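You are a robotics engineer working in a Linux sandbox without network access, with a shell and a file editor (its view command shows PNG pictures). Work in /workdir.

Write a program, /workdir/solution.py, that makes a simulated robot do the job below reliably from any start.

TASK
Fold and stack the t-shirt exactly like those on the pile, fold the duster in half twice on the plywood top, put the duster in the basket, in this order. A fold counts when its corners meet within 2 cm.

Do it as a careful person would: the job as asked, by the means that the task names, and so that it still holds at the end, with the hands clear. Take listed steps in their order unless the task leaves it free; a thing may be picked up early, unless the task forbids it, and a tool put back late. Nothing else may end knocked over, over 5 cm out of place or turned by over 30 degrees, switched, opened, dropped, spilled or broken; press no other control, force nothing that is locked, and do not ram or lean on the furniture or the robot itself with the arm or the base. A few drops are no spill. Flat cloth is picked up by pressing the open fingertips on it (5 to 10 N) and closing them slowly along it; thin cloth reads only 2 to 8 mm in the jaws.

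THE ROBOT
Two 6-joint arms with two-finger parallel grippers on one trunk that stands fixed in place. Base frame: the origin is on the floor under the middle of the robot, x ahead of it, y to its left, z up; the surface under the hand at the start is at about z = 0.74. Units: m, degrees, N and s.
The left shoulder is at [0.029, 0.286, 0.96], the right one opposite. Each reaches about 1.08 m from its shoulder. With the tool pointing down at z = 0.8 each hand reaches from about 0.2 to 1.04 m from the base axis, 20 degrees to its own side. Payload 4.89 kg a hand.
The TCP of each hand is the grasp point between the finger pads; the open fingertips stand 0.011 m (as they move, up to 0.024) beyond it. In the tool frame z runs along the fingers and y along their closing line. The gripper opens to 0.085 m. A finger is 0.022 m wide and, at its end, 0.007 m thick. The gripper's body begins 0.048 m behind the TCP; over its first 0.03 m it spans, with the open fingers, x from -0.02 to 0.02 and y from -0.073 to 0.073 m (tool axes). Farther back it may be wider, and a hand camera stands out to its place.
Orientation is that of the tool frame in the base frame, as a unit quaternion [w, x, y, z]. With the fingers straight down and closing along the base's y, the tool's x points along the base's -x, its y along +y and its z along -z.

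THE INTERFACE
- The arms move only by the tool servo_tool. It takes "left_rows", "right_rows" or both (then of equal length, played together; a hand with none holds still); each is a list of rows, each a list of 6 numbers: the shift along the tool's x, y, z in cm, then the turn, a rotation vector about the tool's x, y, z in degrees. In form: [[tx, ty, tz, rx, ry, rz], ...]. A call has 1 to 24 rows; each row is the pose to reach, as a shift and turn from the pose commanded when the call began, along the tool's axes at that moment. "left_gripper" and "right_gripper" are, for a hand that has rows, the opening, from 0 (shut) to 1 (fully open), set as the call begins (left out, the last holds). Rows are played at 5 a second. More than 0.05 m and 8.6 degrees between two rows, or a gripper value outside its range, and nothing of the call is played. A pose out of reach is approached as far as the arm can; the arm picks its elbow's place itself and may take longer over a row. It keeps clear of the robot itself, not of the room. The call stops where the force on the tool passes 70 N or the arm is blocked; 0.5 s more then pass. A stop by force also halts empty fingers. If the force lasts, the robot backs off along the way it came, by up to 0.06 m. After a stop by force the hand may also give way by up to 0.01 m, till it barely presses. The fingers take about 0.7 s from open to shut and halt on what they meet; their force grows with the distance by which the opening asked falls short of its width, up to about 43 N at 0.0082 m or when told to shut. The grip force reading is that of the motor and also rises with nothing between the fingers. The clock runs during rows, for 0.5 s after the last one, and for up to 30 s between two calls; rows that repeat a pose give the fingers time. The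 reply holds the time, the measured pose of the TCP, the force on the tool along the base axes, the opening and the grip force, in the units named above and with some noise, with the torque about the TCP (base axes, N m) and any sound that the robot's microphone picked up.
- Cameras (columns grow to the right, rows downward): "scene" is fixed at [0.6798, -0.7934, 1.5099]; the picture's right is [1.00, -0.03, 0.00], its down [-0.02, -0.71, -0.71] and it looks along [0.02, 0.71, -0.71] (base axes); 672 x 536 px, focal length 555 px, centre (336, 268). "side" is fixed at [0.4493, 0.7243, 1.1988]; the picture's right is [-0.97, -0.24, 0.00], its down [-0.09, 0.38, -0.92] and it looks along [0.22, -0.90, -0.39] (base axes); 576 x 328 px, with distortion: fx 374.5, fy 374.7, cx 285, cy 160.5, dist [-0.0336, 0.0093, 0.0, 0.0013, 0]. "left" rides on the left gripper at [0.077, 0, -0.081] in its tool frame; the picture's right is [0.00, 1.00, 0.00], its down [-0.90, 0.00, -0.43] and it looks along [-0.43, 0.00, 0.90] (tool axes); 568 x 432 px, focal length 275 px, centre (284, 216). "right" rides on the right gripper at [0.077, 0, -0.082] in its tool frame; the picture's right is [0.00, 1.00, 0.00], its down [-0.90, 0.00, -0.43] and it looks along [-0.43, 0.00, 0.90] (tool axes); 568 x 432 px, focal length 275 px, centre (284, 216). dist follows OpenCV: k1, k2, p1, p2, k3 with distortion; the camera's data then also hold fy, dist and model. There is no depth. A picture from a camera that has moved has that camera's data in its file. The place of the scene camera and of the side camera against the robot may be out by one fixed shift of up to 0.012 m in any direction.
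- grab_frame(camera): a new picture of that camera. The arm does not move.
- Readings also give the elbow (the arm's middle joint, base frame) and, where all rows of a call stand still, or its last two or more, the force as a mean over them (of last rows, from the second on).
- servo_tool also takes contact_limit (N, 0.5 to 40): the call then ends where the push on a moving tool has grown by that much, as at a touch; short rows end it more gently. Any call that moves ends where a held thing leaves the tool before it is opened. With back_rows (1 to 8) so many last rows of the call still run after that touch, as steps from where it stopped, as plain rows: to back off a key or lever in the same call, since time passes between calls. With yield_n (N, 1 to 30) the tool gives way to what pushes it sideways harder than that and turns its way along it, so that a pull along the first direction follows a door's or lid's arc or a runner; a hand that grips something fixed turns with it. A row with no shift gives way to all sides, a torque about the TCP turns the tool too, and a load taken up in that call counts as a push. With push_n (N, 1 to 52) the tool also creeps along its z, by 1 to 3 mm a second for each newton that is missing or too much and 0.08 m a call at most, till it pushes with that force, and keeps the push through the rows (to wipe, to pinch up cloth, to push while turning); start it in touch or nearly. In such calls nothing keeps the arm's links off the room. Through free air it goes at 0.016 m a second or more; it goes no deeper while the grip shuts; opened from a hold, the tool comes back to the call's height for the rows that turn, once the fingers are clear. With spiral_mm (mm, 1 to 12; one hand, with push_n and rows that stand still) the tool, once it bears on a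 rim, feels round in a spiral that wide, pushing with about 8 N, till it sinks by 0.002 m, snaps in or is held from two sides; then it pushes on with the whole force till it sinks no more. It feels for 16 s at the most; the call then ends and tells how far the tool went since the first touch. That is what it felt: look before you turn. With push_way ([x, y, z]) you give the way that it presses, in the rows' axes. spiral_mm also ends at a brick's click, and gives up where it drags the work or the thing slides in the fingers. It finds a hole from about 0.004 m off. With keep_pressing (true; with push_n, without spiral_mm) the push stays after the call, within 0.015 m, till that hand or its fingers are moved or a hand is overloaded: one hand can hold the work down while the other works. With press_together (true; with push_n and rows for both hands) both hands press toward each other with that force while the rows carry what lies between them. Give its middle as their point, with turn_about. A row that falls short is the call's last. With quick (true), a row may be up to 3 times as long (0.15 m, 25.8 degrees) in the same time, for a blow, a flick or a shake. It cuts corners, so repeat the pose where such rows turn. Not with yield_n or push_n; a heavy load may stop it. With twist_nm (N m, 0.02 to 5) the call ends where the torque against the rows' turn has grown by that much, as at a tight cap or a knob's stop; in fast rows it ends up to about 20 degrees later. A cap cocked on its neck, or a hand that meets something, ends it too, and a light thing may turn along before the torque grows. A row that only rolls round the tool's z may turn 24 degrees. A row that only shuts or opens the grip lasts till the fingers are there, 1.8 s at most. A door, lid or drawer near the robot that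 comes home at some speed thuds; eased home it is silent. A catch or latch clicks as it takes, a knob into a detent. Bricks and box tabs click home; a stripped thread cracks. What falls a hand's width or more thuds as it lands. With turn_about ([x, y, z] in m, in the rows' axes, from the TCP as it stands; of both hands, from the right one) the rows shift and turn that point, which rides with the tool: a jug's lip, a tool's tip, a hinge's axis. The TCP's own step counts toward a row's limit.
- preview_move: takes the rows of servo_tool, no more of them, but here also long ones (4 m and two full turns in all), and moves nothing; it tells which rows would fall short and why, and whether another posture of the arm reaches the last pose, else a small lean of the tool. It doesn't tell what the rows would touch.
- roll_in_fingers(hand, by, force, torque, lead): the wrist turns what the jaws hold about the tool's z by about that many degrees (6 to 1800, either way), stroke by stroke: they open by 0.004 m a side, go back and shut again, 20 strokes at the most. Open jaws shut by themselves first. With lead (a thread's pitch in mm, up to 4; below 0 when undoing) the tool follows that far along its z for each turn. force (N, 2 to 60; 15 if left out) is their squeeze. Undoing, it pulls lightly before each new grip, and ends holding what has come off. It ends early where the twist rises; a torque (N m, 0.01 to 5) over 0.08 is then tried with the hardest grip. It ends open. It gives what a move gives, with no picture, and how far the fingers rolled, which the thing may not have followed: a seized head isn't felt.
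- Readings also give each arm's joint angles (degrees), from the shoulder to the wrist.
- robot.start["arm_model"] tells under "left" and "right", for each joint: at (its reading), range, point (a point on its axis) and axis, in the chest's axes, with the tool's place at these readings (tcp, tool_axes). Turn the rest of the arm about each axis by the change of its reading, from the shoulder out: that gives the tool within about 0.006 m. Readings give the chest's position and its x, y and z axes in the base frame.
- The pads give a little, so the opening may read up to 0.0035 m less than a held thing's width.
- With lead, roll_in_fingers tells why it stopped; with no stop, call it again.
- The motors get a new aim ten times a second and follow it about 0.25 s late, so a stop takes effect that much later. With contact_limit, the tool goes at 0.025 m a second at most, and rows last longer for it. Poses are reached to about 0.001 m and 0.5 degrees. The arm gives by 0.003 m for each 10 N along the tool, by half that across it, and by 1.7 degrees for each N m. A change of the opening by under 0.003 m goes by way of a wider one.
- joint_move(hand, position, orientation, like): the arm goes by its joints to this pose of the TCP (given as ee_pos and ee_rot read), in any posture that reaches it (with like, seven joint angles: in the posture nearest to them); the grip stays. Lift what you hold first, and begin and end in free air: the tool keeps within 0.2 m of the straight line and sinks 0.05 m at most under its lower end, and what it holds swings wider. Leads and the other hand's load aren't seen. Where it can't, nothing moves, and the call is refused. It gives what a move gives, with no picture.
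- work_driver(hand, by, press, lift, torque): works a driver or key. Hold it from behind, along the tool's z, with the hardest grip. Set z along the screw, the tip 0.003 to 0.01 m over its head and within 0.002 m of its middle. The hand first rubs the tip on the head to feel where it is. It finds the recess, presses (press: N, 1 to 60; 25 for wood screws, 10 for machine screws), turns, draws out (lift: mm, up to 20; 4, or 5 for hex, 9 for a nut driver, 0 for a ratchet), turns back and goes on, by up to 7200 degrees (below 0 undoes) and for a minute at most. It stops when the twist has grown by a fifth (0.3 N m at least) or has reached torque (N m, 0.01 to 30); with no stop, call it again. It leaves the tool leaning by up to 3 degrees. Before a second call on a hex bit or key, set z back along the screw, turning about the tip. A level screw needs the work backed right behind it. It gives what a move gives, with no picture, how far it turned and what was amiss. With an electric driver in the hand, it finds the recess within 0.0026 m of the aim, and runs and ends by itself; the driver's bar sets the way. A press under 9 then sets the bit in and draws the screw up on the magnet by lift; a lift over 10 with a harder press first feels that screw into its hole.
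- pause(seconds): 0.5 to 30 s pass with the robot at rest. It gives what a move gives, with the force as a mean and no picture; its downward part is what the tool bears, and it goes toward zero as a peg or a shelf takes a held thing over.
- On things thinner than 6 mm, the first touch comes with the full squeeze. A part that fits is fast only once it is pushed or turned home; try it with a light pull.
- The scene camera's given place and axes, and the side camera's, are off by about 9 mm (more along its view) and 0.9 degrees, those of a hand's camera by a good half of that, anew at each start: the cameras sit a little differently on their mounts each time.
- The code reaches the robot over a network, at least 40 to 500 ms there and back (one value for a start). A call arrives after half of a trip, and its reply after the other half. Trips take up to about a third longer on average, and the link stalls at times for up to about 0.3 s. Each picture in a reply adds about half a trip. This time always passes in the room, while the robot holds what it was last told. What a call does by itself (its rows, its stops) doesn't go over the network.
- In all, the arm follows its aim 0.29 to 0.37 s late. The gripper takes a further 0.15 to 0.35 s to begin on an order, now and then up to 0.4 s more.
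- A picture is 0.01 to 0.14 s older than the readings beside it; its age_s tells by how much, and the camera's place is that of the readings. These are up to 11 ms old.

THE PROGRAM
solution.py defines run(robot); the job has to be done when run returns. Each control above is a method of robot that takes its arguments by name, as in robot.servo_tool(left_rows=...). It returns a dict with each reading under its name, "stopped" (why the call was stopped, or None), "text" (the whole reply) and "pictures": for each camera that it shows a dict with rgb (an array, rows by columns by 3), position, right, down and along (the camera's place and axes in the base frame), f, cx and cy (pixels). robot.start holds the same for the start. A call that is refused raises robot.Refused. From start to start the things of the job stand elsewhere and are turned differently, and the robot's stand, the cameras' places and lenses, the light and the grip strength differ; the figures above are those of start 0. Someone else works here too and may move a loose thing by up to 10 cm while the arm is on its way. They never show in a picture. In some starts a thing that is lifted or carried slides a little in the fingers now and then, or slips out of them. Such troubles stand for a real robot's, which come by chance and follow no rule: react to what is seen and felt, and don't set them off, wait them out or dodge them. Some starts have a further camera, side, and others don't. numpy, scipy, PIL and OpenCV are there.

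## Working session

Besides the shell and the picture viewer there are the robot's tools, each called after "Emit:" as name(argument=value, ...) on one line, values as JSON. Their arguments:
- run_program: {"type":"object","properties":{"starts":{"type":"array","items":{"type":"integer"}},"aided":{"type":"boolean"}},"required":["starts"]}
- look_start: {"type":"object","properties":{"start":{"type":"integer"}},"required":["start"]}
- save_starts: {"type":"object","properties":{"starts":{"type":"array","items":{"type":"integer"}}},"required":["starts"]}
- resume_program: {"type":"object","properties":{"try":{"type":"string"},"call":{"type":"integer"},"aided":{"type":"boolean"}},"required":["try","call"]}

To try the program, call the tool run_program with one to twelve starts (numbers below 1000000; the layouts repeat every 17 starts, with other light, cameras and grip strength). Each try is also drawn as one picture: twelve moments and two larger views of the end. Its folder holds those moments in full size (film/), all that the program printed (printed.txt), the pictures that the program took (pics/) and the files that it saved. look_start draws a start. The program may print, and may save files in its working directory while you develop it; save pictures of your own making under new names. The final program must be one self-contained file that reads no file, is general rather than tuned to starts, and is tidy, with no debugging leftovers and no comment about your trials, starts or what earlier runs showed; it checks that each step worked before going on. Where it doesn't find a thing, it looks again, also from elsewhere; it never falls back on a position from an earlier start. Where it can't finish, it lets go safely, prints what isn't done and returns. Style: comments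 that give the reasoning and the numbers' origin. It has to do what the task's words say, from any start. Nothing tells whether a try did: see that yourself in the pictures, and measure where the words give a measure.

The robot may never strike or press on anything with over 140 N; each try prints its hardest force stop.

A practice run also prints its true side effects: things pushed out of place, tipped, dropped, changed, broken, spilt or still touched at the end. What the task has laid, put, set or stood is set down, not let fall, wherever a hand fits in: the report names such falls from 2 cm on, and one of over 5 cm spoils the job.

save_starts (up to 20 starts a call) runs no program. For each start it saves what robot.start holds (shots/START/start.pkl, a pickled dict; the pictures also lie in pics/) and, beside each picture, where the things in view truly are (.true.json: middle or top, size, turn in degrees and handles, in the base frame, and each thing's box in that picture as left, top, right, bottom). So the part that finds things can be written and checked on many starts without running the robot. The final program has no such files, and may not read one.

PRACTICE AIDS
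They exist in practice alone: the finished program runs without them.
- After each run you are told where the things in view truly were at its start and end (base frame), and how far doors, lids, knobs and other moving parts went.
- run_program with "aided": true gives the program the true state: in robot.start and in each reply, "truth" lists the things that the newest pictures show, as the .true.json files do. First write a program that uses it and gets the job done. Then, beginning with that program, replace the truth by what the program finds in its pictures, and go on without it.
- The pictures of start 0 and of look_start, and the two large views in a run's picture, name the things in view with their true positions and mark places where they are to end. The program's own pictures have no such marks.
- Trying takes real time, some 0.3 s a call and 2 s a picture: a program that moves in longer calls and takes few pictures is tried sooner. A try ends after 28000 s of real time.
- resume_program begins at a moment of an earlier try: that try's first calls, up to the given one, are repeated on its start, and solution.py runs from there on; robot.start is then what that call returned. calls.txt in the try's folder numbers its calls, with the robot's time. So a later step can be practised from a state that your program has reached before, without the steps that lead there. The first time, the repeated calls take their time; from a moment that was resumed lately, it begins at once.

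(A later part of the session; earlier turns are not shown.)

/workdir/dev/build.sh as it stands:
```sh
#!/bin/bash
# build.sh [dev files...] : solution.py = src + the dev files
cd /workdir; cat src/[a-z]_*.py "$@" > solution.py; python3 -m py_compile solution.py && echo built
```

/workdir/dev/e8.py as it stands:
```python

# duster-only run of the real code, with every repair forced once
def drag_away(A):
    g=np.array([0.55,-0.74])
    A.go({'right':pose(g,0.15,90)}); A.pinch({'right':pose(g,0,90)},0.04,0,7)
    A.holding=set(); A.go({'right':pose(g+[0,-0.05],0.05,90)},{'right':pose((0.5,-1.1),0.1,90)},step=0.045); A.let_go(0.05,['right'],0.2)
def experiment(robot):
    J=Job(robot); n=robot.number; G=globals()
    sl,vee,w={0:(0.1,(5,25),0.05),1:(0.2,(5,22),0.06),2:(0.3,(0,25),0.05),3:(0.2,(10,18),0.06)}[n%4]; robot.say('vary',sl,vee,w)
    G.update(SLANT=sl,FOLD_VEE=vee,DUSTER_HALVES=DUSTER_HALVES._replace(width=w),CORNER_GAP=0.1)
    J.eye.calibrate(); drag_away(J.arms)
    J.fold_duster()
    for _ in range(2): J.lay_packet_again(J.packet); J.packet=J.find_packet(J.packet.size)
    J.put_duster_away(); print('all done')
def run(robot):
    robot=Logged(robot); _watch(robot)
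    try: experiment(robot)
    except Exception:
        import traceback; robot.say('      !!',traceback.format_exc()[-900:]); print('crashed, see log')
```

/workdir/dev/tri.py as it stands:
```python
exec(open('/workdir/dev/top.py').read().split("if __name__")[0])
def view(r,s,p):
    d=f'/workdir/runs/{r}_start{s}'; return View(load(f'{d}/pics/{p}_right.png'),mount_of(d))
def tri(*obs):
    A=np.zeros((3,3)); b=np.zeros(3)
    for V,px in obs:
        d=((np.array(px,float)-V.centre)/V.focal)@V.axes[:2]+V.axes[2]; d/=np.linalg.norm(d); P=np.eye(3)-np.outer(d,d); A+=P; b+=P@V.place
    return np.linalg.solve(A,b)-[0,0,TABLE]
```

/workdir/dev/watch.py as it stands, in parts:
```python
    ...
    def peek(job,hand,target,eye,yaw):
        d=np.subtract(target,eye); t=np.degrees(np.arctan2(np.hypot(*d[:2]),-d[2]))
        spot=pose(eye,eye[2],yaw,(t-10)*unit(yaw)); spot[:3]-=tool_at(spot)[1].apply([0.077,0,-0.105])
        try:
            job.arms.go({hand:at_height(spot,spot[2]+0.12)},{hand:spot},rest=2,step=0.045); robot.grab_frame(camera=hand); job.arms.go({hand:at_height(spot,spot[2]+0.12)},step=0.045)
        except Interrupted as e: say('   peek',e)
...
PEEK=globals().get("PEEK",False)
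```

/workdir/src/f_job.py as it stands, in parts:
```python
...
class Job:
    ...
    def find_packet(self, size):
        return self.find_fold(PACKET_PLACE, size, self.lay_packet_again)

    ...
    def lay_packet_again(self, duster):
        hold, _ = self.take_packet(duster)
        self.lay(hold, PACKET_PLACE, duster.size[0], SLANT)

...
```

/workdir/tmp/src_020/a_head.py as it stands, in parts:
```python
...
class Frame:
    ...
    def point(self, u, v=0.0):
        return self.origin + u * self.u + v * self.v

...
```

```bash
cd /workdir && cat dev/proxy.py dev/watch.py dev/peek.py dev/brief.sh dev/cg.py dev/pk.py dev/tips.py dev/stk.py
```

```text
import os, time, re
class Logged:
    def __init__(s,robot):
        s.r=robot; s.start=robot.start; s.Refused=robot.Refused; s.f=open('log.txt','w'); s.t0=time.time(); s.n=0; s.truth={}
        m=re.search(r'start(\d+)',os.getcwd()); s.number=int(m.group(1)) if m else 0
    def say(s,*a): s.f.write(' '.join(map(str,a))+'\n'); s.f.flush()
    def __getattr__(s,name):
        def f(**k):
            import inspect
            try: L=getattr(s.r,name)(**k)
            except Exception as e: s.say('      !! refused',name,e); raise
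            s.n+=1
            for t in L.get('truth',[]): s.truth[t['name']]=t
            tag='/'.join(f'{x.function}' for x in inspect.stack(0)[1:5][::-1] if x.function not in('call','run','job','<module>'))
            if name=='grab_frame': s.say(f"#{s.n} picture {k['camera']}"); return L
            if name=='preview_move': s.say(f"#{s.n} preview",L['text']); return L
            if k.get('push_n'): tag+=' shut' if k.get('left_gripper',k.get('right_gripper'))==0 else ' push'
            s.say(f"#{s.n} [{time.time()-s.t0:.0f}s t={L['t']:.1f}] {tag}",*[f"| {h[0]} {np.round(L[h+'_ee_pos'],3).tolist()} F{L[h+'_ft_force']} o{L[h+'_opening']}" for h in HANDS if h+'_rows' in k])
            for l in L['text'].split('\n'):
                if not l.startswith(('left_','right_','chest','t:','left joints','right joints')): s.say('      !!',l,L['left_joint angles'],L['right_joint angles'])
            return L
        return f

def _watch(robot):
    say=robot.say
    def show(S): return S and f"{np.round(S.frame.origin,3).tolist()} {S.frame.angle:.1f} size {np.round(np.ptp(S.shape,axis=0),3).tolist()} worst {np.round(np.percentile(distance_to(S.shape,S.frame.local(S.edges[S.covers(S.edges,0.04)])),[50,90,100]),3).tolist()}"
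    def spy(cls,name,fmt):
        old=getattr(cls,name)
        def new(self,*a,**k):
            r=old(self,*a,**k); say(f'   {name}:',fmt(self,r)); return r
        setattr(cls,name,new)
    spy(Eye,'find',lambda s,r:show(r)); spy(Eye,'find_duster',lambda s,r:r and show(r)+f' gap {r.corner_gap():.3f}'); spy(Eye,'has_moved',lambda s,r:r)
    spy(Eye,'calibrate',lambda s,r:(np.round(1000*s.mount,1).tolist(),round(float(s.orange_level),3)))
    spy(Arms,'pinch',lambda s,r:[s.opening(h) for h in HANDS]); spy(Eye,'has_gone',lambda s,r:r)
    import builtins
    globals()['print']=lambda *a:(say('   PRINT',*a),builtins.print(*a))
    def peek(job,hand,target,eye,yaw):
        d=np.subtract(target,eye); t=np.degrees(np.arctan2(np.hypot(*d[:2]),-d[2]))
        spot=pose(eye,eye[2],yaw,(t-10)*unit(yaw)); spot[:3]-=tool_at(spot)[1].apply([0.077,0,-0.105])
        try:
            job.arms.go({hand:at_height(spot,spot[2]+0.12)},{hand:spot},rest=2,step=0.045); robot.grab_frame(camera=hand); job.arms.go({hand:at_height(spot,spot[2]+0.12)},step=0.045)
        except Interrupted as e: say('   peek',e)
    old_fold=Job.fold_duster; old_away=Job.put_duster_away
    def fold(self):
        if PEEK:
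            p=self.pile.frame; peek(self,'right',(*p.point(0.31,-0.14),0.045),(*p.point(0.31,-0.33),0.17),90)
            self.arms.go({'right':pose((0.5,-0.3),0.35,0)},step=0.045); peek(self,'left',(*p.point(0.27,0.14),0.045),(*p.point(0.27,0.33),0.17),-90)
        old_fold(self)
        if PEEK:
            G=self.packet.frame; peek(self,'right',(*G.point(0.06,0),0.0),(*G.point(0.06,-0.2),0.2),G.angle+90)
    Job.fold_duster=fold
    def away(self):
        try: old_away(self)
        finally:
            if PEEK and self.basket:
                G=self.basket.frame; peek(self,'right',(*G.point(0.07,0),0.0),(*G.point(0.07,-0.2),0.22),G.angle+90)
    Job.put_duster_away=away
    def snap():
        for c in('scene','side'):
            if c in robot.start['pictures']: robot.grab_frame(camera=c)
    old_stack,old_carry=Job.stack,Job.carry
    def carry(self,hold,*st,**k):
        if len(st)==3 and len(st[2])==4:    # the lay on the pile
            mid=(st[0][0],*(0.65*np.r_[st[0][1:],0]+0.35*np.r_[st[1][1:]]))
            old_carry(self,hold,st[0],mid,**k); snap(); old_carry(self,hold,*st[1:],**k)
        else: old_carry(self,hold,*st,**k); snap()
    def stack(self,shirt):
        Job.carry=carry
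        try: old_stack(self,shirt)
        finally: Job.carry=old_carry
    if globals().get('SNAP'): Job.stack=stack
    if 'vary' in globals(): vary(robot)
_run=run
def run(robot):
    robot=Logged(robot); _watch(robot)
    try: _run(robot)
    except Exception:
        import traceback; robot.say('      !!',traceback.format_exc()[-600:]); print('crashed, see log')
PEEK=globals().get("PEEK",False)
PEEK=True
#!/bin/bash
# brief.sh run : last close of each pinch, truths and warnings
for d in /workdir/runs/$1_start*; do echo "== $d"; grep -v '^#' $d/log.txt | cut -c1-${2:-220}; grep '^#.*t=' $d/log.txt | tail -1 | cut -c1-40; done
"""corner gap estimate for every folded duster found in some runs"""
exec(open('/workdir/dev/tri.py').read())
def sightings(d):
    pics=sorted(f for f in glob.glob(d+'/pics/*.png') if not f.split('/')[-1].startswith('000')); k=-1
    for l in open(d+'/log.txt'):
        if re.match(r'#\d+ picture',l): k+=1
        m=re.match(r'\s+find_duster: (\[.*?\]) ([-\d.]+) size (\[.*?\])',l)
        if m:
            V=View(load(pics[k]),mount_of(d)); rim=[r for r,w in rims_of(V,Eye.blue(V),0.007) if w and on_plywood(r.mean(0))][0]
            f,c=corner_frame(rim,float(m.group(2))); yield pics[k][-13:-10],Sighting(V,None,0.007,f,rectangle(*eval(m.group(3))),rim)
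if __name__=='__main__':
  for r in sys.argv[1:]:
    for d in sorted(glob.glob(f'/workdir/runs/{r}_start*')):
        out=[]
        for p,S in sightings(d):
            length,width=S.size
            if length>0.2: continue
            rim=S.frame.local(S.edges)
            crease=np.median(rim[(rim[:,0]<0)&(np.abs(rim[:,1])<0.35*width),0]); C=rim[np.argmax(rim@[[1,1],[1,-1]],axis=0)]
            out.append(f"{p}{'S' if width>.2 else 'P'} u{np.round(2000*(C[:,0]-crease-length)).astype(int).tolist()} v{1000*(np.ptp(rim[rim[:,0]>C[:,0].min()-0.02,1])-width):.0f} g{1000*S.corner_gap():.0f}")
        print(d[-12:],' | '.join(out))
"""packet pictures (finds and the close-up after each) of a run, cropped on the duster: python3 dev/pk.py NNN"""
import sys,re,glob,cv2,numpy as np
rows=[]; S=int(sys.argv[2]) if len(sys.argv)>2 else 280
for d in sorted(glob.glob(f'/workdir/runs/{sys.argv[1]}_start*')):
    pics=sorted(f for f in glob.glob(d+'/pics/*.png') if not f.split('/')[-1].startswith('000'))
    L=open(d+'/log.txt').read().split('\n'); k=-1; row=[]; on=False
    for i,l in enumerate(L):
        if not re.match(r'#\d+ picture',l): continue
        k+=1; packet=bool(re.search(r'find_duster.*size \[0\.1[34]',L[i+1])); on|=packet
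        if packet or (on and 'peek' in L[i-1]):
            im=cv2.imread(pics[k]); m=((im[...,0].astype(int)-im[...,2])>45).astype('u1'); m=cv2.morphologyEx(m,cv2.MORPH_OPEN,np.ones((5,5)))
            if not m.any(): continue
            n,lab,st,_=cv2.connectedComponentsWithStats(m); x,y,w,h,_=st[1+st[1:,4].argmax()]; s=int(max(w,h)*0.58); cx,cy=x+w//2,y+h//2
            im=cv2.copyMakeBorder(im,s,s,s,s,0)[cy:cy+2*s,cx:cx+2*s]; im=cv2.resize(im,(S,S),interpolation=cv2.INTER_CUBIC)
            cv2.putText(im,d[-3:]+' '+pics[k].split('/')[-1][:3],(3,12),0,0.45,(0,255,255),1); row.append(im)
    rows.append(row[:6])
n=max(map(len,rows)); cv2.imwrite('/workdir/tmp/m.png',np.vstack([np.hstack(r+[np.zeros((S,S,3),'u1')]*(n-len(r))) for r in rows]))
"""triangulated silhouette corners at the packet's free end, from each find and the close-up after it"""
exec(open('/workdir/dev/tri.py').read())
def corners(V):
    t=cv2.resize(View.tint(V,BLUE,RED),None,fx=4,fy=4,interpolation=cv2.INTER_CUBIC); m=(t>0.18).astype('u1')
    c=max(cv2.findContours(m,cv2.RETR_EXTERNAL,cv2.CHAIN_APPROX_NONE)[0],key=cv2.contourArea)[:,0].astype(float); k=14
    a,b=c-np.roll(c,k,0),np.roll(c,-k,0)-c; ang=-np.degrees(np.arctan2(a[:,0]*b[:,1]-a[:,1]*b[:,0],(a*b).sum(1)))
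    return [(c[i]+0.5)/4-0.5 for i in range(len(c)) if ang[i]>35 and ang[i]==np.take(ang,range(i-10,i+11),mode='wrap').max() and ang[i]>ang[i-1]]
for r in sys.argv[1:]:
  for d in sorted(glob.glob(f'/workdir/runs/{r}_start*')):
    pics=sorted(f for f in glob.glob(d+'/pics/*.png') if not f.split('/')[-1].startswith('000')); L=open(d+'/log.txt').read().split('\n'); k=-1; last=None
    for i,l in enumerate(L):
        if not re.match(r'#\d+ picture',l): continue
        k+=1; m=re.search(r'find_duster: (\[.*?\]) ([-\d.]+) size \[0\.1[34]',L[i+1])
        if m: last=(k,Frame(eval(m.group(1)),float(m.group(2))))
        elif last and 'peek' in L[i-1] and last[0]==k-1:
            A,B=(View(load(pics[j]),mount_of(d)) for j in(k-1,k)); F=last[1]; out=[]
            for a in corners(A):
                best=None
                for b in corners(B):
                    P=tri((A,a),(B,b)); e=np.linalg.norm(A.pixels(P[:2],P[2])-a)+np.linalg.norm(B.pixels(P[:2],P[2])-b)
                    if e<2.5 and -0.003<P[2]<0.04 and (not best or e<best[0]): best=(e,P)
                q=F.local(best[1][:2] if best else A.ground(a,0.006))
                if q[0]>0.03: out.append((q[1],f"({1e3*q[0]:.0f},{1e3*q[1]:.0f},{'%.0f'%(1e3*best[1][2]) if best else '?'})"))
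            print(d[-3:],pics[k-1][-13:-10],'basket' if F.origin[0]>.7 else 'table ',*[s for _,s in sorted(out)])
"""per start: top view of the stack and both side close-ups: python3 dev/stk.py NNN"""
exec(open('/workdir/dev/top.py').read().split("if __name__")[0])
rows=[]
for d in sorted(glob.glob(f'/workdir/runs/{sys.argv[1]}_start*')):
    pics=sorted(f for f in glob.glob(d+'/pics/*.png') if not f.split('/')[-1].startswith('000')); L=open(d+'/log.txt').read().split('\n'); k=-1; row=[]
    for i,l in enumerate(L):
        if not re.match(r'#\d+ picture',l): continue
        k+=1
        if 'Done: fold and stack' in L[min(i+2,len(L)-1)]: row=[cv2.resize(top(pics[k],Frame((0.25,0.09),0.8),FOLDED_SHIRT,0.055,(-0.03,0.39),(-0.21,0.21)),(300,300),interpolation=cv2.INTER_AREA)]
        elif row and len(row)<3 and 'peek' in L[i-1]:
            im=cv2.imread(pics[k]); im=(im[95:245,218:568] if len(row)==1 else im[95:245,0:350])[::-1,::-1]; row.append(cv2.resize(im,None,fx=2,fy=2,interpolation=cv2.INTER_CUBIC))
    if row: rows.append(np.hstack(row))
W=max(r.shape[1] for r in rows); cv2.imwrite('/workdir/tmp/m.png',np.vstack([np.pad(r,((0,0),(0,W-r.shape[1]),(0,0))) for r in rows]))
```

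```bash
cd /workdir && python3 - <<'E'
s=open('dev/watch.py').read()
s=s.replace("""        if PEEK:
            p=self.pile.frame;""","""        if PEEK and self.pile:
            p=self.pile.frame;""")
s=s.replace("    old_fold=Job.fold_duster;","    globals()['peek']=peek\n    old_fold=Job.fold_duster;")
open('dev/watch.py','w').write(s)
s=open('dev/e8.py').read()
s=s.replace("""    for _ in range(2): J.lay_packet_again(J.packet); J.packet=J.find_packet(J.packet.size)
""","""    for _ in range(2):
        J.lay_packet_again(J.packet); J.packet=J.find_packet(J.packet.size)
        if PEEK: P=J.packet.frame; peek(J,'right',(*P.point(0.06,0),0.0),(*P.point(0.06,-0.2),0.2),P.angle+90)
""")
open('dev/e8.py','w').write(s)
E
dev/build.sh dev/proxy.py dev/peek.py dev/watch.py dev/e8.py && python3 dev/m8.py 8 2>&1 | tail -30
```

```text
built
      1 arms: 0.024 w1-upper [-7,
      1 arms: 0.024 w1-upper [60,
      1 range right: [-15. -4.
      2 low right: cam z0.790
      3 low right: cam z0.797
      1 low right: cam z0.800
all done
time 212 calls 83
```

Emit:
run_program(starts=[400,401,402,403])

```text
start 400: the program ran to its end; ended at 260 s after 108 calls; force stops 0; side effects: none; picture: runs/022_start400/film.png
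truly, at the start (base frame, m): orange t-shirt middle [0.595, -0.475, 0.742]; duster middle [0.803, 0.105, 0.745]; plywood top top [0.63, -0.675, 0.74], turned -90.0 degrees; wash basket top [0.804, 0.103, 0.744], turned -91.0 degrees; folded orange t-shirt middle [0.433, 0.091, 0.769], turned -89.0 degrees; folded orange t-shirt middle [0.451, 0.096, 0.749], turned -91.0 degrees; basket middle [0.804, 0.103, 0.767], turned -91.0 degrees
truly, at the end (base frame, m): orange t-shirt middle [0.543, -0.834, 0.746]; duster middle [0.812, 0.098, 0.748]; plywood top top [0.63, -0.675, 0.74], turned -90.0 degrees; wash basket top [0.804, 0.103, 0.744], turned -91.0 degrees; light switch rocker middle [1.034, 0.0, 1.193], turned to 7.0 degrees (shut -7.0, open 7.0); basket middle [0.804, 0.103, 0.767], turned -91.0 degrees; folded orange t-shirt middle [0.433, 0.091, 0.769], turned -89.0 degrees; folded orange t-shirt middle [0.451, 0.096, 0.749], turned -91.0 degrees
truly, parts that move: green flat box left side turns from 90 (shut) to 0 (open) degrees: 0 at the start, 0 to 0 on the way, 0 at the end; green flat box left back ear turns from 90 (shut) to 0 (open) degrees: 0 at the start, 0 to 0 on the way, 0 at the end; green flat box left lid wing turns from 90 (shut) to 0 (open) degrees: 0 at the start, 0 to 0 on the way, 0 at the end; green flat box back wall turns from 90 (shut) to 0 (open) degrees: -0 at the start, -0 to -0 on the way, -0 at the end; green flat box lid turns from 90 (shut) to 0 (open) degrees: 0 at the start, 0 to 0 on the way, 0 at the end; green flat box lid flap turns from 90 (shut) to 0 (open) degrees: 0 at the start, 0 to 0 on the way, 0 at the end; light switch rocker turns from -7 (shut) to 7 (open) degrees: 7 at the start, 7 to 7 on the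 way, 7 at the end
all done

start 401: the program ran to its end; ended at 245 s after 107 calls; force stops 0; side effects: none; picture: runs/022_start401/film.png
truly, at the start (base frame, m): orange t-shirt middle [0.596, -0.445, 0.742]; duster middle [0.827, 0.072, 0.745]; plywood top top [0.63, -0.675, 0.74], turned -90.0 degrees; wash basket top [0.828, 0.071, 0.744], turned -84.0 degrees; folded orange t-shirt middle [0.433, 0.091, 0.769], turned -89.0 degrees; folded orange t-shirt middle [0.451, 0.096, 0.749], turned -91.0 degrees
truly, at the end (base frame, m): orange t-shirt middle [0.546, -0.806, 0.746]; duster middle [0.832, 0.073, 0.748]; plywood top top [0.63, -0.675, 0.74], turned -90.0 degrees; wash basket top [0.828, 0.071, 0.744], turned -84.0 degrees; light switch rocker middle [1.034, 0.0, 1.193], turned to 7.0 degrees (shut -7.0, open 7.0); basket middle [0.828, 0.071, 0.767], turned -84.0 degrees; folded orange t-shirt middle [0.433, 0.091, 0.769], turned -89.0 degrees; folded orange t-shirt middle [0.451, 0.096, 0.749], turned -91.0 degrees
truly, parts that move: green flat box left side turns from 90 (shut) to 0 (open) degrees: 0 at the start, 0 to 0 on the way, 0 at the end; green flat box left lid wing turns from 90 (shut) to 0 (open) degrees: 0 at the start, 0 to 0 on the way, 0 at the end; green flat box back wall turns from 90 (shut) to 0 (open) degrees: -0 at the start, -0 to -0 on the way, -0 at the end; green flat box front wall turns from 90 (shut) to 0 (open) degrees: -0 at the start, -0 to -0 on the way, -0 at the end; green flat box lid turns from 90 (shut) to 0 (open) degrees: 0 at the start, 0 to 0 on the way, 0 at the end; green flat box inner wall turns from 90 (shut) to 0 (open) degrees: 0 at the start, 0 to 0 on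 the way, 0 at the end; light switch rocker turns from -7 (shut) to 7 (open) degrees: 7 at the start, 7 to 7 on the way, 7 at the end
all done

start 402: the program ran to its end; ended at 278 s after 109 calls; force stops 0; side effects: none; picture: runs/022_start402/film.png
truly, at the start (base frame, m): orange t-shirt middle [0.594, -0.475, 0.742]; duster middle [0.807, 0.066, 0.745]; plywood top top [0.63, -0.675, 0.74], turned -90.0 degrees; wash basket top [0.808, 0.065, 0.744], turned -91.0 degrees; folded orange t-shirt middle [0.433, 0.091, 0.769], turned -89.0 degrees; basket middle [0.808, 0.065, 0.767], turned -91.0 degrees; folded orange t-shirt middle [0.451, 0.096, 0.749], turned -91.0 degrees
truly, at the end (base frame, m): orange t-shirt middle [0.539, -0.833, 0.745]; duster middle [0.809, 0.058, 0.753]; plywood top top [0.63, -0.675, 0.74], turned -90.0 degrees; wash basket top [0.808, 0.065, 0.744], turned -91.0 degrees; light switch rocker middle [1.034, 0.0, 1.193], turned to 7.0 degrees (shut -7.0, open 7.0); basket middle [0.808, 0.065, 0.767], turned -91.0 degrees; folded orange t-shirt middle [0.433, 0.091, 0.769], turned -89.0 degrees; folded orange t-shirt middle [0.451, 0.096, 0.749], turned -91.0 degrees
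truly, parts that move: light switch rocker turns from -7 (shut) to 7 (open) degrees: 7 at the start, 7 to 7 on the way, 7 at the end
all done

start 403: the program ran to its end; ended at 270 s after 108 calls; force stops 0; side effects: none; picture: runs/022_start403/film.png
truly, at the start (base frame, m): orange t-shirt middle [0.593, -0.445, 0.742]; duster middle [0.843, 0.066, 0.745]; plywood top top [0.63, -0.675, 0.74], turned -90.0 degrees; wash basket top [0.844, 0.065, 0.744], turned -97.0 degrees; folded orange t-shirt middle [0.434, 0.091, 0.769], turned -89.0 degrees; folded orange t-shirt middle [0.451, 0.096, 0.749], turned -91.0 degrees; basket middle [0.844, 0.065, 0.767], turned -97.0 degrees
truly, at the end (base frame, m): orange t-shirt middle [0.542, -0.803, 0.747]; duster middle [0.843, 0.072, 0.753]; plywood top top [0.63, -0.675, 0.74], turned -90.0 degrees; wash basket top [0.844, 0.065, 0.744], turned -97.0 degrees; light switch rocker middle [1.034, 0.0, 1.193], turned to 7.0 degrees (shut -7.0, open 7.0); basket middle [0.844, 0.065, 0.767], turned -97.0 degrees; folded orange t-shirt middle [0.434, 0.091, 0.769], turned -89.0 degrees; folded orange t-shirt middle [0.451, 0.096, 0.749], turned -91.0 degrees
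truly, parts that move: green flat box left back ear turns from 90 (shut) to 0 (open) degrees: 0 at the start, 0 to 0 on the way, 0 at the end; green flat box left lid wing turns from 90 (shut) to 0 (open) degrees: 0 at the start, 0 to 0 on the way, 0 at the end; green flat box lid turns from 90 (shut) to 0 (open) degrees: 0 at the start, 0 to 0 on the way, 0 at the end; green flat box lid flap turns from 90 (shut) to 0 (open) degrees: 0 at the start, 0 to 0 on the way, 0 at the end; light switch rocker turns from -7 (shut) to 7 (open) degrees: 7 at the start, 7 to 7 on the way, 7 at the end
all done
```

```bash
cd /workdir && dev/brief.sh 022 170; python3 dev/cg.py 022; python3 dev/tips.py 022; python3 dev/pk.py 022
```

```text
== /workdir/runs/022_start400
vary 0.1 (5, 25) 0.05
   calibrate: ([2.0, -2.2, -4.8, -8.0, 6.9, -18.0], 0.147)
   pinch: [0.0852, 0.0044]
   find_duster: [0.808, 0.101] -3.0 size [0.249, 0.284] worst [0.003, 0.008, 0.009] gap 0.007
   has_moved: False
   pinch: [0.0027, 0.003]
   find_duster: [0.585, -0.32] 58.9 size [0.124, 0.284] worst [0.003, 0.004, 0.007] gap 0.002
   has_moved: False
   pinch: [0.0064, 0.0037]
   find_duster: [0.582, -0.294] -31.8 size [0.142, 0.124] worst [0.001, 0.004, 0.005] gap 0.008
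   has_moved: False
   pinch: [0.0056, 0.0045]
   find_duster: [0.582, -0.292] -29.7 size [0.142, 0.124] worst [0.001, 0.005, 0.007] gap 0.011
   has_moved: False
   pinch: [0.0053, 0.004]
   find_duster: [0.582, -0.295] -31.3 size [0.142, 0.124] worst [0.001, 0.004, 0.007] gap 0.010
   find: [0.808, 0.098] -2.2 size [0.29, 0.33] worst [0.002, 0.008, 0.04]
   has_moved: False
   pinch: [0.0046, 0.0039]
   has_gone: False
   find_duster: [0.813, 0.098] -1.1 size [0.142, 0.124] worst [0.002, 0.005, 0.007] gap 0.013
   PRINT all done
#108 [967s t=260.3] away/peek/go | r [0.
== /workdir/runs/022_start401
vary 0.2 (5, 22) 0.06
   calibrate: ([-0.9, -0.2, -3.4, -1.7, -8.9, 0.3], 0.131)
   pinch: [0.0852, 0.0038]
   find_duster: [0.831, 0.071] 5.1 size [0.249, 0.283] worst [0.003, 0.008, 0.009] gap 0.011
   has_moved: False
   pinch: [0.0024, 0.0026]
   find_duster: [0.588, -0.321] 59.6 size [0.124, 0.283] worst [0.002, 0.006, 0.007] gap 0.000
   has_moved: False
   pinch: [0.0062, 0.0061]
   find_duster: [0.577, -0.295] -29.3 size [0.142, 0.124] worst [0.002, 0.006, 0.009] gap 0.016
   has_moved: False
   pinch: [0.0057, 0.0048]
   find_duster: [0.583, -0.295] -31.1 size [0.142, 0.124] worst [0.001, 0.003, 0.004] gap 0.006
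   has_moved: False
   pinch: [0.0061, 0.0047]
   find_duster: [0.582, -0.296] -31.8 size [0.142, 0.124] worst [0.001, 0.004, 0.006] gap 0.004
   find: [0.829, 0.072] 5.9 size [0.29, 0.33] worst [0.004, 0.021, 0.04]
   has_moved: False
   pinch: [0.0063, 0.0043]
   has_gone: False
   find_duster: [0.832, 0.073] 7.4 size [0.142, 0.124] worst [0.002, 0.004, 0.006] gap 0.007
   PRINT all done
#107 [907s t=245.2] away/peek/go | r [0.
== /workdir/runs/022_start402
vary 0.3 (0, 25) 0.05
   calibrate: ([-4.0, -0.3, -6.8, -4.3, 3.2, -15.6], 0.157)
   pinch: [0.0855, 0.0025]
   find_duster: [0.812, 0.065] -3.9 size [0.249, 0.281] worst [0.003, 0.008, 0.01] gap 0.008
   has_moved: False
   pinch: [0.0035, 0.0027]
   find_duster: [0.592, -0.316] 56.7 size [0.124, 0.281] worst [0.001, 0.008, 0.012] gap 0.001
   has_moved: False
   pinch: [0.0064, 0.0078]
   find_duster: [0.578, -0.293] -31.8 size [0.14, 0.124] worst [0.002, 0.013, 0.019] gap 0.008
   has_moved: False
   pinch: [0.006, 0.0047]
   find_duster: [0.568, -0.282] -33.9 size [0.14, 0.124] worst [0.005, 0.012, 0.016] gap 0.026
   has_moved: False
   pinch: [0.0063, 0.0044]
   find_duster: [0.58, -0.286] -27.8 size [0.14, 0.124] worst [0.009, 0.019, 0.029] gap 0.036
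   find: [0.811, 0.069] -2.9 size [0.29, 0.33] worst [0.007, 0.022, 0.04]
   has_moved: False
   pinch: [0.0133, 0.0036]
   has_gone: False
   find_duster: [0.812, 0.082] 18.5 size [0.14, 0.124] worst [0.007, 0.028, 0.04] gap 0.037
   PRINT all done
#109 [972s t=278.2] away/peek/go | r [0.
== /workdir/runs/022_start403
vary 0.2 (10, 18) 0.06
   calibrate: ([3.5, -3.0, 10.9, 5.3, -1.7, -2.8], 0.167)
   pinch: [0.0851, 0.004]
   find_duster: [0.847, 0.064] -8.1 size [0.248, 0.283] worst [0.002, 0.008, 0.009] gap 0.008
   has_moved: False
   pinch: [0.0032, 0.0029]
   find_duster: [0.585, -0.32] 59.1 size [0.124, 0.283] worst [0.002, 0.005, 0.006] gap 0.002
   has_moved: False
   pinch: [0.0096, 0.0035]
   find_duster: [0.584, -0.286] -23.4 size [0.141, 0.124] worst [0.005, 0.014, 0.022] gap 0.016
   has_moved: False
   pinch: [0.0069, 0.0111]
   find_duster: [0.578, -0.288] -28.2 size [0.141, 0.124] worst [0.005, 0.011, 0.023] gap 0.020
   has_moved: False
   pinch: [0.0078, 0.0047]
   find_duster: [0.582, -0.286] -23.0 size [0.141, 0.124] worst [0.004, 0.013, 0.028] gap 0.014
   find: [0.842, 0.067] -6.7 size [0.29, 0.33] worst [0.006, 0.021, 0.039]
   has_moved: False
   pinch: [0.003, 0.0042]
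   has_gone: False
   find_duster: [0.832, 0.079] 5.2 size [0.141, 0.124] worst [0.007, 0.019, 0.033] gap 0.036
   PRINT all done
#108 [974s t=269.5] away/peek/go | r [0.
022_start400 052S u[-9, -5] v1 g1 | 072P u[2, -8] v10 g8 | 091P u[-4, -3] v14 g12 | 111P u[-2, -8] v12 g10 | 134P u[10, 5] v10 g13
022_start401 051S u[-14, -9] v2 g0 | 069P u[-5, -17] v18 g16 | 089P u[1, -9] v8 g6 | 108P u[2, -6] v5 g4 | 132P u[6, 3] v5 g7
022_start402 053S u[-21, 0] v3 g1 | 071P u[9, 1] v1 g9 | 090P u[-24, -15] v29 g27 | 110P u[-45, -20] v38 g36 | 136P u[-26, 9] v38 g37
022_start403 052S u[-12, -8] v0 g2 | 072P u[-12, -3] v18 g16 | 091P u[-13, -4] v22 g20 | 111P u[-18, -5] v16 g14 | 134P u[-33, -13] v38 g36
400 072 table  (67,-67,2) (72,-55,?) (70,68,6) (69,68,6)
400 091 table  (69,-70,2) (73,49,5) (67,69,7)
400 111 table  (68,-68,2) (72,-56,?) (71,69,5)
400 134 basket (60,-69,7) (70,-62,?) (70,-62,?) (71,64,9)
401 069 table  (64,-71,4) (73,-47,21) (71,72,2)
401 089 table  (67,-66,4) (68,-53,24) (71,66,7)
401 108 table  (68,-63,5) (68,-51,26) (70,66,7)
401 132 basket (71,-61,?) (71,63,10)
402 071 table  (66,-58,19) (66,-58,18) (73,63,3)
402 090 table  (73,-50,22) (86,44,2) (62,79,2)
402 110 table  (67,-82,?) (100,12,5) (85,38,1) (58,80,2)
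402 136 basket (35,-98,?) (78,-63,11) (71,-38,8) (59,9,7) (57,66,8)
403 072 table  (38,-80,5) (66,-66,15) (94,9,2) (62,73,2)
403 091 table  (50,-74,5) (66,-67,?) (95,11,2) (61,29,34) (62,73,2)
403 111 table  (63,-69,7) (69,-66,?) (99,2,5) (73,40,2) (63,72,1)
403 134 basket (69,-82,?) (102,-18,10) (75,29,20) (78,45,8) (59,82,4)
```

View /workdir/tmp/m.png

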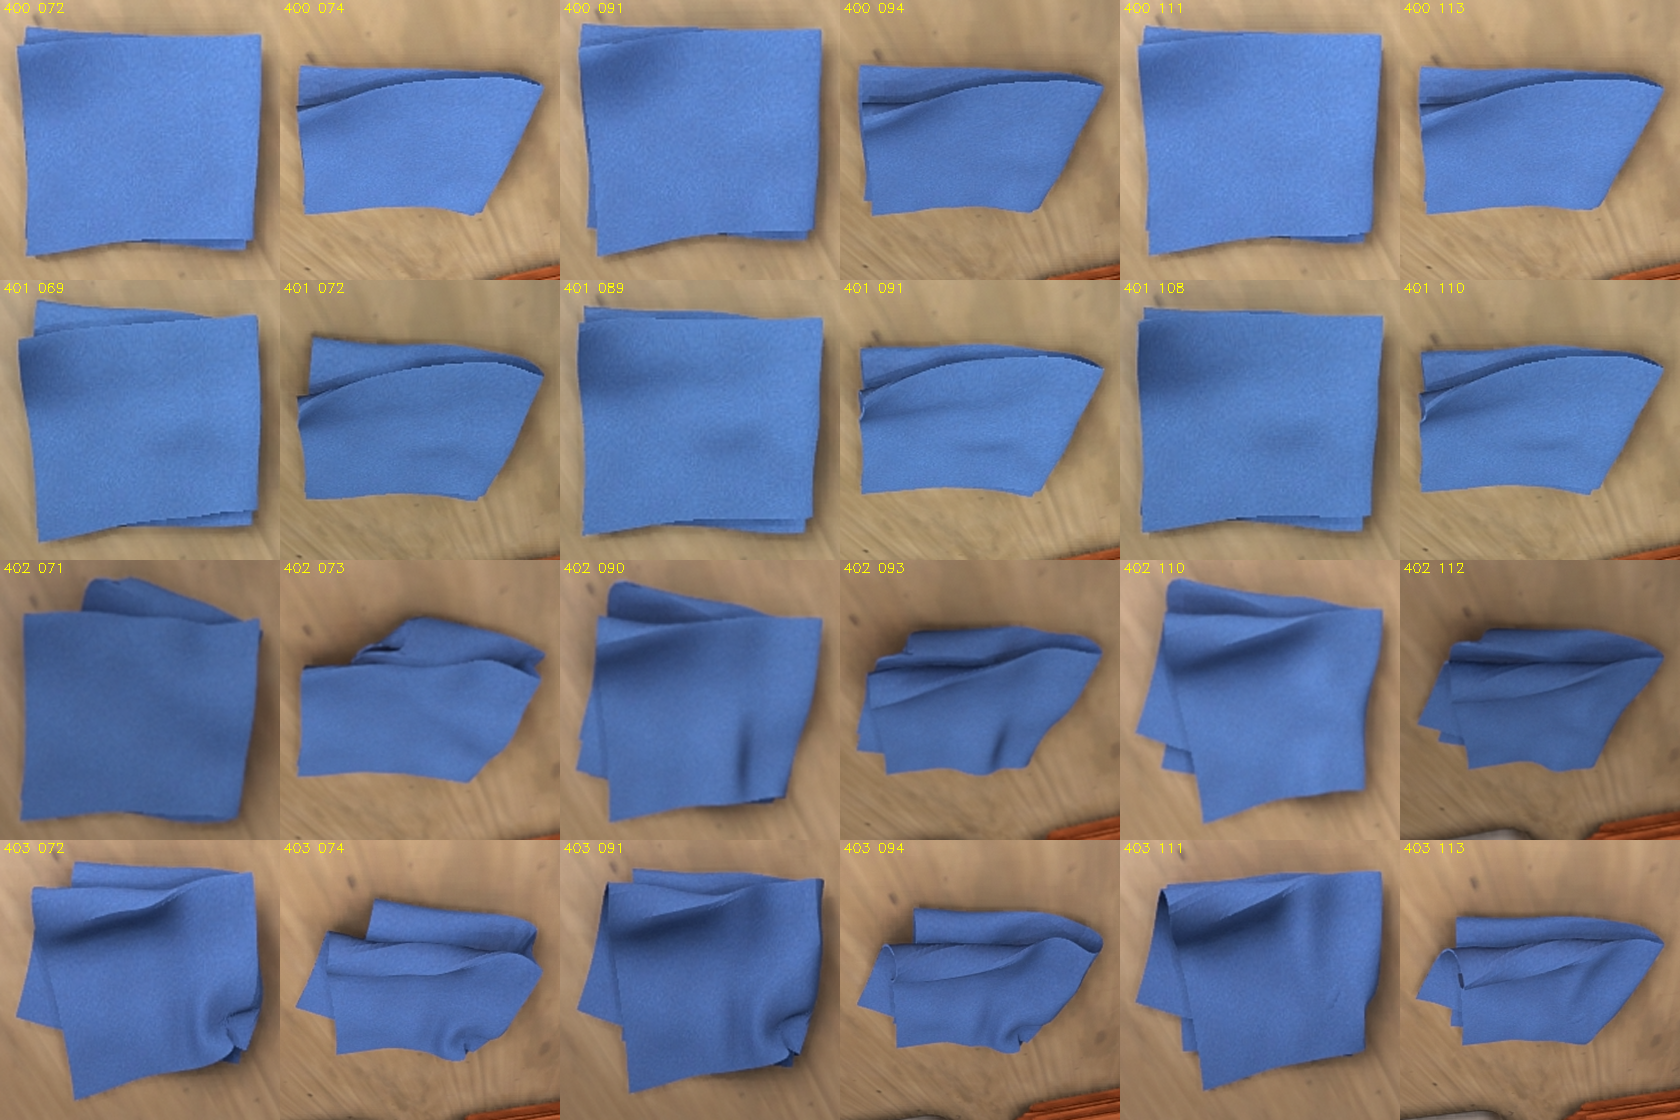

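```bash
cd /workdir
for d in runs/01[6-9]_start* runs/02[0-2]_start*; do echo "== $d $(grep -m1 vary $d/log.txt)"; grep -A8 'fold_again.*shut' $d/log.txt | grep -E 'shut|fold_again|pinch:' | cut -c1-200 | head -4; grep -m1 -E 'find_duster.*size \[0\.1[34]' $d/log.txt; done 2>/dev/null | head -150
```

```text
== runs/016_start204 
== runs/016_start205 
   find_duster: [0.559, -0.306] -28.4 size [0.142, 0.125] worst [0.002, 0.007, 0.011]
== runs/016_start206 
   find_duster: [0.56, -0.307] -32.6 size [0.142, 0.124] worst [0.003, 0.009, 0.012]
== runs/016_start207 
   find_duster: [0.558, -0.309] -29.6 size [0.143, 0.124] worst [0.002, 0.007, 0.011]
== runs/017_start204 
== runs/017_start206 
== runs/017_start221 
== runs/017_start223 
== runs/018_start238 
== runs/018_start33 
   find_duster: [0.57, -0.287] -31.1 size [0.141, 0.123] worst [0.002, 0.004, 0.008]
== runs/018_start76 
== runs/018_start83 
   find_duster: [0.565, -0.292] -31.7 size [0.142, 0.124] worst [0.002, 0.004, 0.006]
== runs/019_start307 
== runs/019_start308 
   find_duster: [0.566, -0.289] -29.9 size [0.142, 0.123] worst [0.001, 0.004, 0.007]
== runs/019_start310 
== runs/019_start313 
   find_duster: [0.568, -0.288] -31.1 size [0.142, 0.124] worst [0.002, 0.003, 0.006]
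== runs/020_start324 
   find_duster: [0.569, -0.287] -27.2 size [0.142, 0.124] worst [0.002, 0.004, 0.011] gap 0.019
== runs/020_start326 
   find_duster: [0.574, -0.287] -26.5 size [0.142, 0.123] worst [0.003, 0.007, 0.009] gap 0.016
== runs/020_start327 
   find_duster: [0.571, -0.288] -30.5 size [0.142, 0.124] worst [0.003, 0.006, 0.009] gap 0.014
== runs/020_start333 
   find_duster: [0.571, -0.287] -29.6 size [0.142, 0.124] worst [0.002, 0.005, 0.007] gap 0.013
== runs/021_start353 vary 0.04 15 0.035
   find_duster: [0.579, -0.289] -43.5 size [0.142, 0.125] worst [0.002, 0.006, 0.009] gap 0.027
== runs/021_start355 vary 0.046 20 0.05
   find_duster: [0.585, -0.291] -45.7 size [0.142, 0.123] worst [0.001, 0.004, 0.008] gap 0.019
== runs/021_start356 vary 0.046 15 0.05
   find_duster: [0.581, -0.29] -48.0 size [0.141, 0.123] worst [0.005, 0.017, 0.032] gap 0.038
== runs/021_start358 vary 0.052 15 0.065
   find_duster: [0.583, -0.286] -45.8 size [0.141, 0.124] worst [0.003, 0.005, 0.007] gap 0.022
== runs/022_start400 vary 0.1 (5, 25) 0.05
   find_duster: [0.582, -0.294] -31.8 size [0.142, 0.124] worst [0.001, 0.004, 0.005] gap 0.008
== runs/022_start401 vary 0.2 (5, 22) 0.06
   find_duster: [0.577, -0.295] -29.3 size [0.142, 0.124] worst [0.002, 0.006, 0.009] gap 0.016
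== runs/022_start402 vary 0.3 (0, 25) 0.05
   find_duster: [0.578, -0.293] -31.8 size [0.14, 0.124] worst [0.002, 0.013, 0.019] gap 0.008
== runs/022_start403 vary 0.2 (10, 18) 0.06
   find_duster: [0.584, -0.286] -23.4 size [0.141, 0.124] worst [0.005, 0.014, 0.022] gap 0.016
```

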